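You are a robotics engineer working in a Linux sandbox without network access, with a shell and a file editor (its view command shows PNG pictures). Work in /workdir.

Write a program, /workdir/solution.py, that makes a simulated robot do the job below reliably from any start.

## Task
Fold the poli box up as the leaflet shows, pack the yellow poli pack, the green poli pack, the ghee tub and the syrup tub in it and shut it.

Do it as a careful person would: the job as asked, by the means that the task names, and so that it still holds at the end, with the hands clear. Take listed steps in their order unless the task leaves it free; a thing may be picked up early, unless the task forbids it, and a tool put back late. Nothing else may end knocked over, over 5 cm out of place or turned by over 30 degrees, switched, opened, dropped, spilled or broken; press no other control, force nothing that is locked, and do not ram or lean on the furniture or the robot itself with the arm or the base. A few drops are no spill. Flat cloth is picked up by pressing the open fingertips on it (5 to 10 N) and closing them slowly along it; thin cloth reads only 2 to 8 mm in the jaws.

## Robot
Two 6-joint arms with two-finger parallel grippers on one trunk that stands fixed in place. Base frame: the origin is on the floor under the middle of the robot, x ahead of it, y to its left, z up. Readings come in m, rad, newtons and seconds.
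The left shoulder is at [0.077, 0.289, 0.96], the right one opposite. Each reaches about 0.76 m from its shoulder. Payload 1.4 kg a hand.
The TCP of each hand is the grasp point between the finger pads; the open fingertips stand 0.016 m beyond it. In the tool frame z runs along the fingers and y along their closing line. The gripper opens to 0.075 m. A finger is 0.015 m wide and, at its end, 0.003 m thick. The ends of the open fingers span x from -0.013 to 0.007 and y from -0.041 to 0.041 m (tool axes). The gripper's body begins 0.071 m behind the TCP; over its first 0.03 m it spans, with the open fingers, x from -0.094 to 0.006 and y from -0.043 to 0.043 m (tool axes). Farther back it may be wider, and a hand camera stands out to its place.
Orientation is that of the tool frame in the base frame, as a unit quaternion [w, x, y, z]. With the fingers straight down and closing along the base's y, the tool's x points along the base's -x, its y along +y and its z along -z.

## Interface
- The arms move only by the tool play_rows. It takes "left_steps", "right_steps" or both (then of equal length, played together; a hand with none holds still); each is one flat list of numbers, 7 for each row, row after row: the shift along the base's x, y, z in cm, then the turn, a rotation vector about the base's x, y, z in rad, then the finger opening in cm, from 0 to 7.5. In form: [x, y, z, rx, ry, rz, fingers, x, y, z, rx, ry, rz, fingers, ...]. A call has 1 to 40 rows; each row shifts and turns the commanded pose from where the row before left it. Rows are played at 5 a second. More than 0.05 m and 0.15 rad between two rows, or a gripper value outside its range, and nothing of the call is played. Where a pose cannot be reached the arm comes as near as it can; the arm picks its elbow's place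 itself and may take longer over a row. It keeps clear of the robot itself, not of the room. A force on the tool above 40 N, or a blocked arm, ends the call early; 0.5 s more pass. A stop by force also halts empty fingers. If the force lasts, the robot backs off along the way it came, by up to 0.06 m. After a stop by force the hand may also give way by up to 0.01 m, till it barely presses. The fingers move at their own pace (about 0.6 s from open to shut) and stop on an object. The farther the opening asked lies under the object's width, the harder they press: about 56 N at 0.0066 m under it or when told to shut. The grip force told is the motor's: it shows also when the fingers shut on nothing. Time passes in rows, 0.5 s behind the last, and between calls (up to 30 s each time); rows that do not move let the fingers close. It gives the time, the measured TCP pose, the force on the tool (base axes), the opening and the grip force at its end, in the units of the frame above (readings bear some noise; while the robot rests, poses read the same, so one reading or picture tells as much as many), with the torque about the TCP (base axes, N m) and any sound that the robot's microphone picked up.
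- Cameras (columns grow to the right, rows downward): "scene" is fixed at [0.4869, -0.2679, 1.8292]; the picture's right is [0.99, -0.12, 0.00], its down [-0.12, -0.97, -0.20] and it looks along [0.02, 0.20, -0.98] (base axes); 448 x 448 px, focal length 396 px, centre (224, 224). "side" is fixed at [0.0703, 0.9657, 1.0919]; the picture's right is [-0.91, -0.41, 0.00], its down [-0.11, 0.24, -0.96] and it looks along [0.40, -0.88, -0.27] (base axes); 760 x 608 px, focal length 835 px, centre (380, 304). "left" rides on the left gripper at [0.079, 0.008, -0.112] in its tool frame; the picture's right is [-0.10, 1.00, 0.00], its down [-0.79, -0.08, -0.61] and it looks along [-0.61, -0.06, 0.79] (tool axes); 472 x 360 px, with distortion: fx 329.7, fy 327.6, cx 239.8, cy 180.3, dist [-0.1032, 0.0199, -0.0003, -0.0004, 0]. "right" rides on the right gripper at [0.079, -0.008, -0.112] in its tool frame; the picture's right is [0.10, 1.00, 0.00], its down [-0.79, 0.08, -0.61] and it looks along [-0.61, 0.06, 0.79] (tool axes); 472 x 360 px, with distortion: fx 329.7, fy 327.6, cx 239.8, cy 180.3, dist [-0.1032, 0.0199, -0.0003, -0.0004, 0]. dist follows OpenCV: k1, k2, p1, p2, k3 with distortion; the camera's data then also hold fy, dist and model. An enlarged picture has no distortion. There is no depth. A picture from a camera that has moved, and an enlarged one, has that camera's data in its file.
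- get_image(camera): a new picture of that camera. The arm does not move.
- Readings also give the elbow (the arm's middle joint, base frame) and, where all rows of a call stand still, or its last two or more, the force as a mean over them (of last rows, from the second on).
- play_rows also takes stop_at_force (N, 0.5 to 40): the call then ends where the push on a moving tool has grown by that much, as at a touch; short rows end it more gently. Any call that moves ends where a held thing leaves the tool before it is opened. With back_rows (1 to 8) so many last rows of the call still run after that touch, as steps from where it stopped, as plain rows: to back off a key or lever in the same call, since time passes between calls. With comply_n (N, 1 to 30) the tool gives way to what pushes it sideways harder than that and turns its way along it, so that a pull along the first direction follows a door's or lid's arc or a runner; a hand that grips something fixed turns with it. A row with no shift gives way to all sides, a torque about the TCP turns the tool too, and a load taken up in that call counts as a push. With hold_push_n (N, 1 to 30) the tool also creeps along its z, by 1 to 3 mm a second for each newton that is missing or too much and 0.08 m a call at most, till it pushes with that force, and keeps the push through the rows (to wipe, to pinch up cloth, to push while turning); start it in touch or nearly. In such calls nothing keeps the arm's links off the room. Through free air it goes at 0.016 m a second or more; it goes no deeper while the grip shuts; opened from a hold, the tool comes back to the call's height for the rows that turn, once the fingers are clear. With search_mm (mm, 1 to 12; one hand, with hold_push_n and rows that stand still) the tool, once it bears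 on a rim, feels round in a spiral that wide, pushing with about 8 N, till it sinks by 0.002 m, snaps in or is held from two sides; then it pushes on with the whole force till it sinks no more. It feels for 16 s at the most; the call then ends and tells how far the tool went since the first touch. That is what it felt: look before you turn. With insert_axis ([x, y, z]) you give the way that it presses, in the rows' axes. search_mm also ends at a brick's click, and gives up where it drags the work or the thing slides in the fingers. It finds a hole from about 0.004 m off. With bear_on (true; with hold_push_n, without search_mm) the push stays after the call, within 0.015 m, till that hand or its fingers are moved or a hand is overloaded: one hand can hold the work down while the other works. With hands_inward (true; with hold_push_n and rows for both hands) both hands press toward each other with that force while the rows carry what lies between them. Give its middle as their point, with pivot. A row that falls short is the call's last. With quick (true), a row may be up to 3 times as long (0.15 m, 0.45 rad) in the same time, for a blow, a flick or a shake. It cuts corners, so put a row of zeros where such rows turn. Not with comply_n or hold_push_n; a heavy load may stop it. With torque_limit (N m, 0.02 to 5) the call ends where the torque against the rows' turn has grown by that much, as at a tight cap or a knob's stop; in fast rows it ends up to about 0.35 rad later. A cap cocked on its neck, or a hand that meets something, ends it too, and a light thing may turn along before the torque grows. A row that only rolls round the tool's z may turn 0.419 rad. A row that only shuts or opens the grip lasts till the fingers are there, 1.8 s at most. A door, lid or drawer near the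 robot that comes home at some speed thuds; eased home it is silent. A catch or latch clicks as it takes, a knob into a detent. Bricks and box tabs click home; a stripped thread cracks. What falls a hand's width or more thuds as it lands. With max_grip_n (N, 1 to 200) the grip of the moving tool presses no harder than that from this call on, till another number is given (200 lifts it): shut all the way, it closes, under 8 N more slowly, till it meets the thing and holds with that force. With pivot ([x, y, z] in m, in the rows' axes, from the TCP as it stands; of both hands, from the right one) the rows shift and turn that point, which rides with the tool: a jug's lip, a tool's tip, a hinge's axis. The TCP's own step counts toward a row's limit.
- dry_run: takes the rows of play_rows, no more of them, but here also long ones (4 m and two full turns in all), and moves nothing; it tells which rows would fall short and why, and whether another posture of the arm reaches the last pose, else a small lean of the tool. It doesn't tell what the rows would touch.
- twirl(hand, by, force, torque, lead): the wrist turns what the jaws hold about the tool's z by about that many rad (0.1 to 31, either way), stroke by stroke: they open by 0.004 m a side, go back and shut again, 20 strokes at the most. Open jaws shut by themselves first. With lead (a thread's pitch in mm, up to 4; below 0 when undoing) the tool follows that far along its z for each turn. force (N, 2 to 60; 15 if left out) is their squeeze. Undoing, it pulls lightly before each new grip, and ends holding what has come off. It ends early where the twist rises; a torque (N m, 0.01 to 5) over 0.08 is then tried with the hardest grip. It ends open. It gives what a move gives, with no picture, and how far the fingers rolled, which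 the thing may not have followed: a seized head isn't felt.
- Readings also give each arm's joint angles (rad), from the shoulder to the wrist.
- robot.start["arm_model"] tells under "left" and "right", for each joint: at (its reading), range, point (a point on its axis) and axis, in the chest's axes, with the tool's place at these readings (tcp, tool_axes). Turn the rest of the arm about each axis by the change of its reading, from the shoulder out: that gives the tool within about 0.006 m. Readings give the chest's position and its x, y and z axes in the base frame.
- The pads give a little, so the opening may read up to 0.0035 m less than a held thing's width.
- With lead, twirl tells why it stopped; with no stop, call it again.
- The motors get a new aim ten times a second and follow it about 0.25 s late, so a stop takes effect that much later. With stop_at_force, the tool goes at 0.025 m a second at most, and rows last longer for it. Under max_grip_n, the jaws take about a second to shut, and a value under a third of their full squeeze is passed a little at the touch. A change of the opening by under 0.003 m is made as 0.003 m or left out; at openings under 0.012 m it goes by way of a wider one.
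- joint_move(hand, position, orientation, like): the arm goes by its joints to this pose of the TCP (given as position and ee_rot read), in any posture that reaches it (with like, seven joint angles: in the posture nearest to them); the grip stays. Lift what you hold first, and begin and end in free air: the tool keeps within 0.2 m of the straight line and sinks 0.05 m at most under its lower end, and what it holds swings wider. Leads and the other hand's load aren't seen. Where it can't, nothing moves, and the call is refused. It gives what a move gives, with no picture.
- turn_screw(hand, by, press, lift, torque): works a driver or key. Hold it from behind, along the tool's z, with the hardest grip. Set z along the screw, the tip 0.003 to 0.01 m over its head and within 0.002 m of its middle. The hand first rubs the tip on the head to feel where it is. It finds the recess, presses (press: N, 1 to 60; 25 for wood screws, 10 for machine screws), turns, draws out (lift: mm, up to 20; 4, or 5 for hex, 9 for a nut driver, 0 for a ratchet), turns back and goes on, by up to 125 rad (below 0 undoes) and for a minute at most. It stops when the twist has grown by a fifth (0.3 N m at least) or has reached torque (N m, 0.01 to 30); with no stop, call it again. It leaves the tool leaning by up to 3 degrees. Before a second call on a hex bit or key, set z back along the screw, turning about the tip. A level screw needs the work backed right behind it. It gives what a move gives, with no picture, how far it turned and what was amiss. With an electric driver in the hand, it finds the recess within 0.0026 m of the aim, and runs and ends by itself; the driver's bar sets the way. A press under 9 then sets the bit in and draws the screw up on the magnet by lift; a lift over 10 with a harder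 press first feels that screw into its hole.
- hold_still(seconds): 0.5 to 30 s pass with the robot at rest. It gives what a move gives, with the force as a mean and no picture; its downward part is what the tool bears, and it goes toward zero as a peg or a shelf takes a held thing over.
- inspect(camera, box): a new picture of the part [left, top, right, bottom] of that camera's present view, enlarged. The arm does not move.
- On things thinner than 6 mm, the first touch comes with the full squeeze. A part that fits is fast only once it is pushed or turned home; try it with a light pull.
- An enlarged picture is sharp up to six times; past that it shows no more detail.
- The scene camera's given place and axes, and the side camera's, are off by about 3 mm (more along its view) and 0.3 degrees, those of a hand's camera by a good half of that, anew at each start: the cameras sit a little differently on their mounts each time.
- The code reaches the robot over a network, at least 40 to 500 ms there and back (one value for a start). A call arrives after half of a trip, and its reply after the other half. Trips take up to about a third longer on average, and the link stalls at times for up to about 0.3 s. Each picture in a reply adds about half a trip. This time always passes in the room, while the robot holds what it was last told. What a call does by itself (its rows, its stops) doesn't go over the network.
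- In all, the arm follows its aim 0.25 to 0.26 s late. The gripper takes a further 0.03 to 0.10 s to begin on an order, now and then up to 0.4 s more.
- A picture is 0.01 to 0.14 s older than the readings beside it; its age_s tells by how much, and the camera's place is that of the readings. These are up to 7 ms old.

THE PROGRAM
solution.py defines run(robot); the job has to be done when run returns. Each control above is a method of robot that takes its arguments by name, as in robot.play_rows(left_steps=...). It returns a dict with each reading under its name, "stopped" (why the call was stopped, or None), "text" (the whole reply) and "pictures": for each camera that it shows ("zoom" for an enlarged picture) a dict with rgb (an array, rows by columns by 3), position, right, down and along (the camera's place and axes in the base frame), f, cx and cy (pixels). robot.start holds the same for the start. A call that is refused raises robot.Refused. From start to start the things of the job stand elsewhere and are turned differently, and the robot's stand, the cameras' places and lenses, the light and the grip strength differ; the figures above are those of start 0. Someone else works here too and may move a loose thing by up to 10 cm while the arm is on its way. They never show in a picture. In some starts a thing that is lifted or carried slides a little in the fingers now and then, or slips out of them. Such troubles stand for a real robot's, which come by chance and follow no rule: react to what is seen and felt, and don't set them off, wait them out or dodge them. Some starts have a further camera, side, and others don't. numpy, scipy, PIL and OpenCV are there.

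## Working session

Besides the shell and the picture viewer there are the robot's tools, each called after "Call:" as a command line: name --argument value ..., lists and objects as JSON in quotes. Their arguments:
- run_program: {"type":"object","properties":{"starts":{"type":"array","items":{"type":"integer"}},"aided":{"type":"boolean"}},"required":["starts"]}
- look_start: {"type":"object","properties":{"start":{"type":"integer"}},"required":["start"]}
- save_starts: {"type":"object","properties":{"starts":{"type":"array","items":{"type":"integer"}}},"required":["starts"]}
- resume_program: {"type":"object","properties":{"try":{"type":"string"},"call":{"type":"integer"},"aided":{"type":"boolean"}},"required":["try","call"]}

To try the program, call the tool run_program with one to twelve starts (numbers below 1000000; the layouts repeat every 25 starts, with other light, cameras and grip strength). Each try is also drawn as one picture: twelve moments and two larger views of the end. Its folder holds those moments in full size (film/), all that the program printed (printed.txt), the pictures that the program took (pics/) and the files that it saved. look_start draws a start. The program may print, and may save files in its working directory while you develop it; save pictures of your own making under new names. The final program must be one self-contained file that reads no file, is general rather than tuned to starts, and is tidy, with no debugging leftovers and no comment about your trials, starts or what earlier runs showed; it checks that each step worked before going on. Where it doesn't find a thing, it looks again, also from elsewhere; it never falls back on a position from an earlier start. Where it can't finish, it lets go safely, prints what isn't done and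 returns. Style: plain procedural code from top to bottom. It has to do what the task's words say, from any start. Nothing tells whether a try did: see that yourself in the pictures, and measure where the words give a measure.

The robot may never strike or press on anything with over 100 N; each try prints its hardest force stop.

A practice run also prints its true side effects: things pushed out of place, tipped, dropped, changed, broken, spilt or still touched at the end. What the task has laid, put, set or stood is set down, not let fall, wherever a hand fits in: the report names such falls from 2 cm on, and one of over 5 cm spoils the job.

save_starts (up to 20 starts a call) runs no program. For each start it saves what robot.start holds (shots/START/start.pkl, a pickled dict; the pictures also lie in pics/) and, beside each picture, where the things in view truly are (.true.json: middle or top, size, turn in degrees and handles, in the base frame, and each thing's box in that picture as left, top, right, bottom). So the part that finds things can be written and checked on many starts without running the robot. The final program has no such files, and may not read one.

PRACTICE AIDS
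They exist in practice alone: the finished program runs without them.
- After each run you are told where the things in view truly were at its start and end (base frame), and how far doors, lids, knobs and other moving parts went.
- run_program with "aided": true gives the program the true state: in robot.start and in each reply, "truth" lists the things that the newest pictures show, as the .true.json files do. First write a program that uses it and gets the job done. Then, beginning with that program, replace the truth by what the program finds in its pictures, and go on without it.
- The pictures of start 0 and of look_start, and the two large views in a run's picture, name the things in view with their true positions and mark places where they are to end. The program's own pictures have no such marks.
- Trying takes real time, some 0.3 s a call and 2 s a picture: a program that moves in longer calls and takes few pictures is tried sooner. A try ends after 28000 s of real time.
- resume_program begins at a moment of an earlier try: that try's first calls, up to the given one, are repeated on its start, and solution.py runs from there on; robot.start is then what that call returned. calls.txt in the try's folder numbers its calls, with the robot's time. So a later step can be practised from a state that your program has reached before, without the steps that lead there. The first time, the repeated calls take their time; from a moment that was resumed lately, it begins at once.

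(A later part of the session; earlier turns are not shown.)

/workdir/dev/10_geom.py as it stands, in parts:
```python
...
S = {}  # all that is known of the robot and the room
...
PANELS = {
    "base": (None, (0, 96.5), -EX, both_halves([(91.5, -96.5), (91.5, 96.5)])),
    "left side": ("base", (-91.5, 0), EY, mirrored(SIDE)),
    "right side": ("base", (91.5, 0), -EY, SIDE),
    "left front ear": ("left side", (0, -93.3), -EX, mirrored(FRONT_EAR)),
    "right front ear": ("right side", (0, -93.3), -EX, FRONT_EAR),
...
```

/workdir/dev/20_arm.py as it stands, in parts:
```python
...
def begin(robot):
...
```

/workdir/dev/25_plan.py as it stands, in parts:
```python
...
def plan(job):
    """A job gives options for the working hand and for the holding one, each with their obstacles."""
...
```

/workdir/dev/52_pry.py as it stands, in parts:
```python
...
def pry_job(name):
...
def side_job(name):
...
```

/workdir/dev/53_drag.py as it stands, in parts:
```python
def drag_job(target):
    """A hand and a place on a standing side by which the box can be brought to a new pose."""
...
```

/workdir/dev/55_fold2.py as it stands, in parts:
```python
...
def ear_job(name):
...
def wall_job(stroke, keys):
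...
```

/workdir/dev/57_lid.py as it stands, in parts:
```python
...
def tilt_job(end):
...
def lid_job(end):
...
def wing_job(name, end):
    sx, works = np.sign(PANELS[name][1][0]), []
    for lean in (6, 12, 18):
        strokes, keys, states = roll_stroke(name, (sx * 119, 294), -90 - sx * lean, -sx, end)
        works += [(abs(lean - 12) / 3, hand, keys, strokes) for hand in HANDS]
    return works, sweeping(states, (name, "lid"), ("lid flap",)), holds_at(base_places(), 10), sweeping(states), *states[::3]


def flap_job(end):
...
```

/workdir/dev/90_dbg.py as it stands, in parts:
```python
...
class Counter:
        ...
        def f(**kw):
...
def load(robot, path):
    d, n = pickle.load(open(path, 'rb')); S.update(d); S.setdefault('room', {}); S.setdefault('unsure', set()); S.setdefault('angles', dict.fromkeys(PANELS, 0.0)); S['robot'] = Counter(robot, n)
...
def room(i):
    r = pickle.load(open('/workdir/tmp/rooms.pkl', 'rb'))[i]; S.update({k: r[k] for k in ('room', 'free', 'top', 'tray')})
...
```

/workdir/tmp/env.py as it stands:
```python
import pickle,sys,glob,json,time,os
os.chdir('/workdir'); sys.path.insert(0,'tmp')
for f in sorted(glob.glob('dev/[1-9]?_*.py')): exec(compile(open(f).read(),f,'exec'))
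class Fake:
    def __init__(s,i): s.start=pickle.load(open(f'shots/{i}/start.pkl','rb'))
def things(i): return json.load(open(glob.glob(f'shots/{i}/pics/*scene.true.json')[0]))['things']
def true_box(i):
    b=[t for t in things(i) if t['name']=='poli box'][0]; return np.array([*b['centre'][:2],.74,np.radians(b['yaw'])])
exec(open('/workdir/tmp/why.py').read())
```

View /workdir/tmp/a.png

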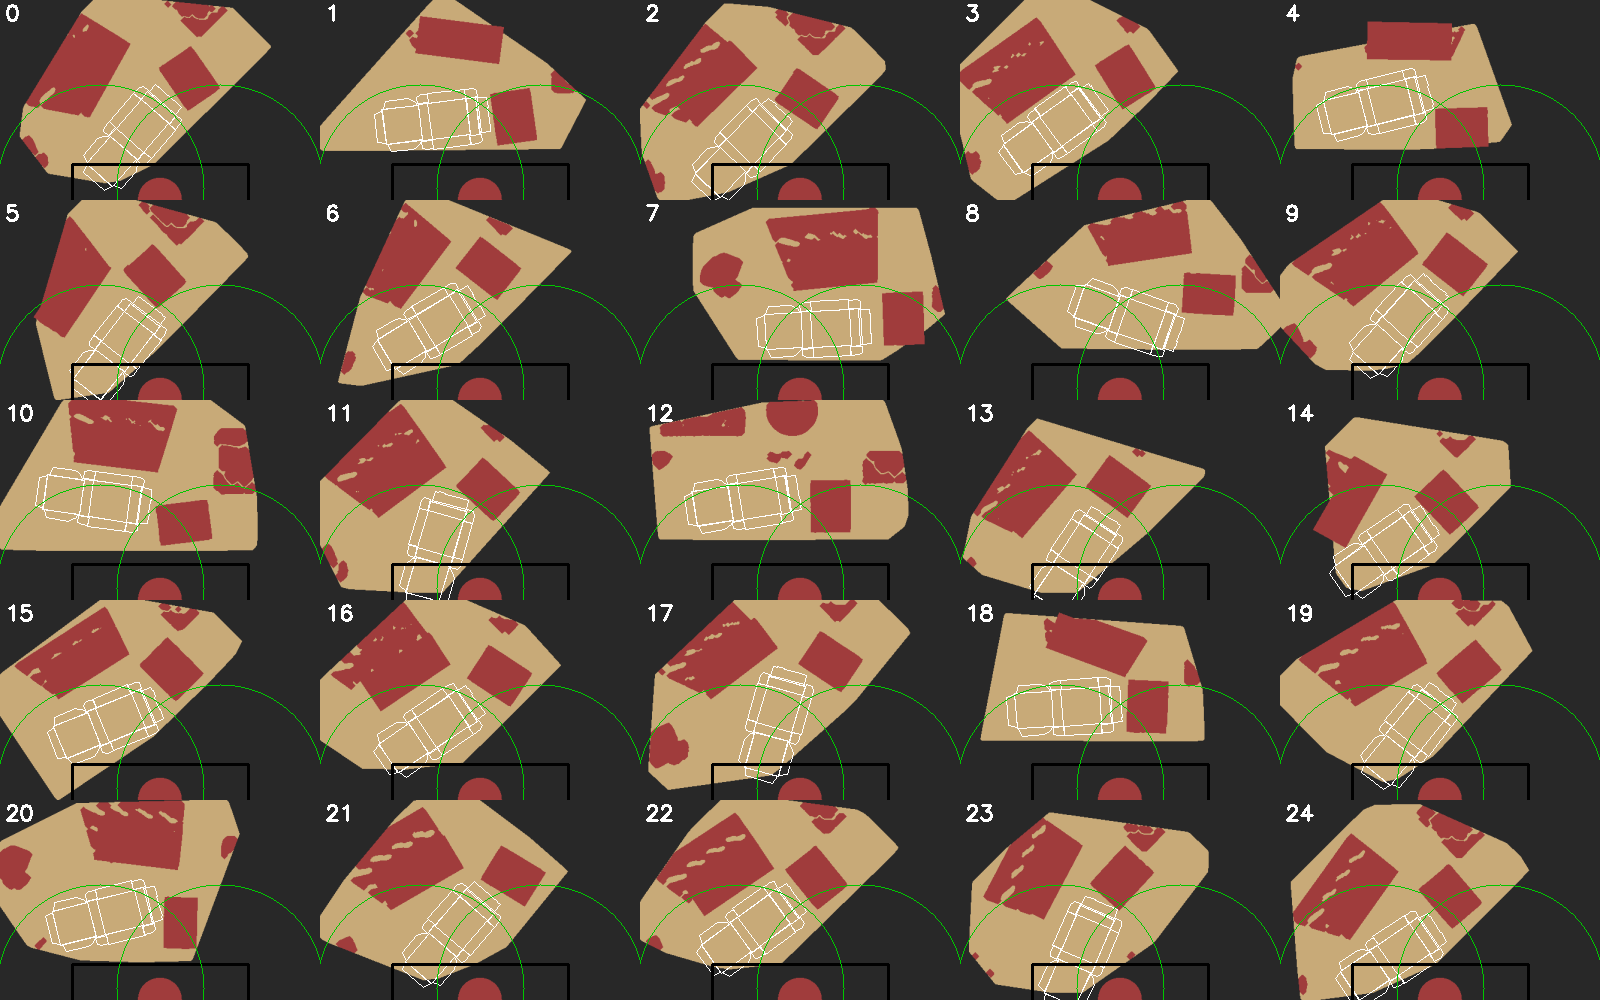

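```bash
cd /workdir; cat tmp/why.py; cat > tmp/u1.py <<'EOF'
exec(open('/workdir/tmp/env.py').read())
begin(Fake(0)); S['room']={}; S['box']=np.array([.42,.06,.74,.6]); room(0); S['room']={}; S['free']=S['free']*0+999; S['top']=S['free']
A=S['angles']=dict.fromkeys(PANELS,0.)
def T(n,job):
    t=time.time(); j=job(); t1=time.time(); r=plan(lambda:j); print('%-18s %4d works %4d holds gen %.2f plan %.2f merit %.0f'%(n,len(j[0]),len(j[2]),t1-t,time.time()-t1,r[0]))
T('pry',lambda:pry_job('left side')); A['left side']=7
T('side',lambda:side_job('left side')); A['left side']=A['right side']=88
for e in ('left front ear','right front ear','left back ear','right back ear'): T(e,lambda:ear_job(e)); A[e]=84
T('lift',lambda:wall_job(wall_lift,(0,4,9))); A['front wall']=18
T('roll',lambda:wall_job(wall_roll,(0,4,7,10,13,16,19))); A.update({'front wall':90,'wall top':90,'inner wall':90})
T('tilt',lambda:tilt_job(70)); A['back wall']=22
T('lid',lambda:lid_job(130)); A['back wall']=40; A['lid']=15
for e in ('right lid wing','left lid wing'): T(e,lambda:wing_job(e,164)); A[e]=93
T('flap',lambda:flap_job(95)); A['lid flap']=50
T('shut',shut_job)
T('drag',lambda:drag_job(S['box']+[.05,0,0,.2]))
EOF
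python3 tmp/u1.py
```

```text
def why(job, n=3, holds=False):
    J=job(); works,solids=(J[2],J[3]) if holds else J[:2]
    if len(J)>4: print(' room',elbow_room(S['box'][None],swept(J[4:])), [ (k,round(((placed(swept(J[4:]),S['box'][None])@A.T-b).max(-1).min()/MM))) for k,(A,b) in {'shelf':SHELF,**S['room']}.items()])
    out=[]
    for o in works:
        hand=o[1]; p,R,opening,load=stacked([o[2]])
        q, room = inverse(hand, p, R)
        command = q + (jacobian(hand, q) @ load[..., None])[..., 0] / STIFFNESS
        room = np.minimum(room, np.minimum(command - S["ranges"][hand][:, 0], S["ranges"][hand][:, 1] - command).min(-1))
        middles, sent = balls(hand, q, opening), balls(hand, command, opening)
        g={'joint':np.minimum((room-.03)*.25,(room>.03)-.5),'table':np.delete(middles[..., 2] - RADII, TIP_BALLS, -1).min(-1) - TABLE + 0.012,'offset':2 * (0.1 - np.linalg.norm(forward(hand, command)[0] - p, axis=-1)),'shelf':np.minimum(distance(middles,SHELF),distance(sent,SHELF)-.012)}
        g.update({k:distance(middles,v) for k,v in S['room'].items()}); g.update({'s%d'%k:distance(middles,v) for k,v in enumerate(solids)})
        ua = middles[..., UPPER + 1:, :]
        own = np.linalg.norm(middles[..., FRONT_BALLS, None, :] - ua[..., None, :, :], axis=-1).min(-1)
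        g['own']=(own - RADII[FRONT_BALLS]).min(-1) - 0.05
        bad=sorted([(round(v.min()/MM),k,int(v.argmin())) for k,v in g.items()])[:3]
        out.append((-(sum(min(b[0],0) for b in bad)+.01*bad[0][0]),desc(o),bad,np.degrees(q[0,bad[0][2] if bad[0][2]<q.shape[1] else 0]).round().astype(int).tolist()))
    for o in sorted(out,key=lambda e:e[0])[:n]: print('  ',*o[1:])
def trial(tag,job,**after):
    t=time.time(); r=plan(job); 
    if r[0]<52:
        m,b,o=best_station(job); print(tag,'here %.0f station %.0f'%(r[0],m),b is not None and bx(b),desc(o))
        if b is not None and m>r[0]: S['box']=b; r=plan(job)
    print(tag,'%.0f'%r[0],desc(r[1]),desc(r[2]),'%.1fs'%(time.time()-t)); S['angles'].update({k.replace('_',' '):v for k,v in after.items()})
def at(x,y,yaw): S['box']=np.array([x*MM,y*MM,TABLE,np.radians(yaw)])
def scan(tag,job,boxes):
    b0=S['box'].copy(); out=[]
    for b in boxes:
        at(*b); r=plan(job); out.append('%s:%s'%(b,'%.0f%s'%(r[0],r[1][1][0]) if r[1] else '-'))
    S['box']=b0; print(tag,' '.join(out).replace(', ',','))
pry                  60 works    0 holds gen 0.06 plan 0.01 merit 70
side                100 works 1440 holds gen 0.23 plan 0.83 merit 41
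left front ear       24 works 1920 holds gen 0.23 plan 0.34 merit 68
right front ear      24 works 1920 holds gen 0.26 plan 0.01 merit -inf
left back ear        24 works 1920 holds gen 0.22 plan 0.26 merit 40
right back ear       24 works 1920 holds gen 0.24 plan 0.33 merit 61
lift                 84 works 1600 holds gen 0.28 plan 0.12 merit 64
roll                 84 works 1600 holds gen 0.50 plan 0.20 merit 62
tilt                160 works    0 holds gen 0.80 plan 0.01 merit -inf
lid                 288 works  720 holds gen 0.73 plan 0.01 merit -inf
right lid wing        6 works  720 holds gen 0.10 plan 0.42 merit 55
left lid wing         6 works  720 holds gen 0.10 plan 0.01 merit -inf
flap                 60 works  720 holds gen 0.33 plan 0.48 merit 61
shut                108 works  324 holds gen 0.43 plan 0.08 merit 35
drag                160 works    0 holds gen 0.01 plan 0.02 merit 69
```

```bash
cd /workdir; python3 - <<'EOF'
import json,glob,numpy as np
for r in ('049','054','058','060','072','073'):
    fs=[f for f in sorted(glob.glob(f'runs/{r}_start0/pics/*_zoom.json')) if json.load(open(f))['position'][2]>1.5]
    print(r,[f.split('/')[-1][:3] for f in fs])
print(json.load(open(fs[0])))
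for i in range(25):
    d=json.load(open(glob.glob(f'shots/{i}/pics/*_scene.json')[0])); print(i,np.round(d['position'],2),round(d['f']),end='; ')
EOF
```

```text
049 []
054 ['264', '267', '286', '295', '311', '319', '337']
058 ['408', '409']
060 []
072 ['482', '508']
073 ['535', '544', '552', '616']
{'position': [0.4869, -0.2679, 1.8292], 'right': [0.9926, -0.1217, 0.0], 'down': [-0.1192, -0.9729, -0.198], 'along': [0.0241, 0.1966, -0.9802], 'f': 954.6, 'cx': 286.6, 'cy': 310.7, 'age_s': 0.103}
0 [ 0.49 -0.27  1.83] 396; 1 [ 0.69 -0.11  1.88] 523; 2 [ 0.39 -0.19  1.85] 438; 3 [-0.   -0.17  2.19] 615; 4 [0.66 0.25 1.78] 450; 5 [-0.03  0.04  2.12] 604; 6 [ 0.37 -0.32  1.8 ] 546; 7 [ 0.1  -0.32  1.78] 451; 8 [ 0.29 -0.39  1.85] 502; 9 [ 0.26 -0.21  1.88] 506; 10 [0.25 0.25 1.82] 402; 11 [ 0.13 -0.19  1.87] 477; 12 [0.86 0.16 2.2 ] 520; 13 [ 0.21 -0.21  2.12] 605; 14 [ 0.39 -0.47  1.73] 496; 15 [0.51 0.13 1.81] 392; 16 [ 0.17 -0.29  1.81] 501; 17 [ 0.48 -0.3   1.84] 430; 18 [0.63 0.11 1.78] 434; 19 [ 0.25 -0.15  1.8 ] 437; 20 [ 0.15 -0.07  1.77] 413; 21 [ 0.29 -0.2   1.77] 511; 22 [ 0.25 -0.16  1.9 ] 406; 23 [ 0.32 -0.29  2.24] 615; 24 [ 0.37 -0.08  1.93] 430; 
```

```bash
cd /workdir; python3 - <<'EOF'
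import cv2,numpy as np
fs=['runs/054_start0/pics/267_zoom.png','runs/054_start0/pics/337_zoom.png','runs/058_start0/pics/409_zoom.png','runs/072_start0/pics/482_zoom.png','runs/072_start0/pics/508_zoom.png','runs/073_start0/pics/616_zoom.png']
ims=[cv2.imread(f) for f in fs]; print([i.shape for i in ims])
ims=[cv2.resize(i,(560,560),interpolation=cv2.INTER_CUBIC) for i in ims]
cv2.imwrite('tmp/a.png',np.vstack([np.hstack(ims[:3]),np.hstack(ims[3:])]))
EOF
```

```text
[(448, 448, 3), (448, 448, 3), (448, 448, 3), (448, 448, 3), (448, 448, 3), (448, 448, 3)]
```

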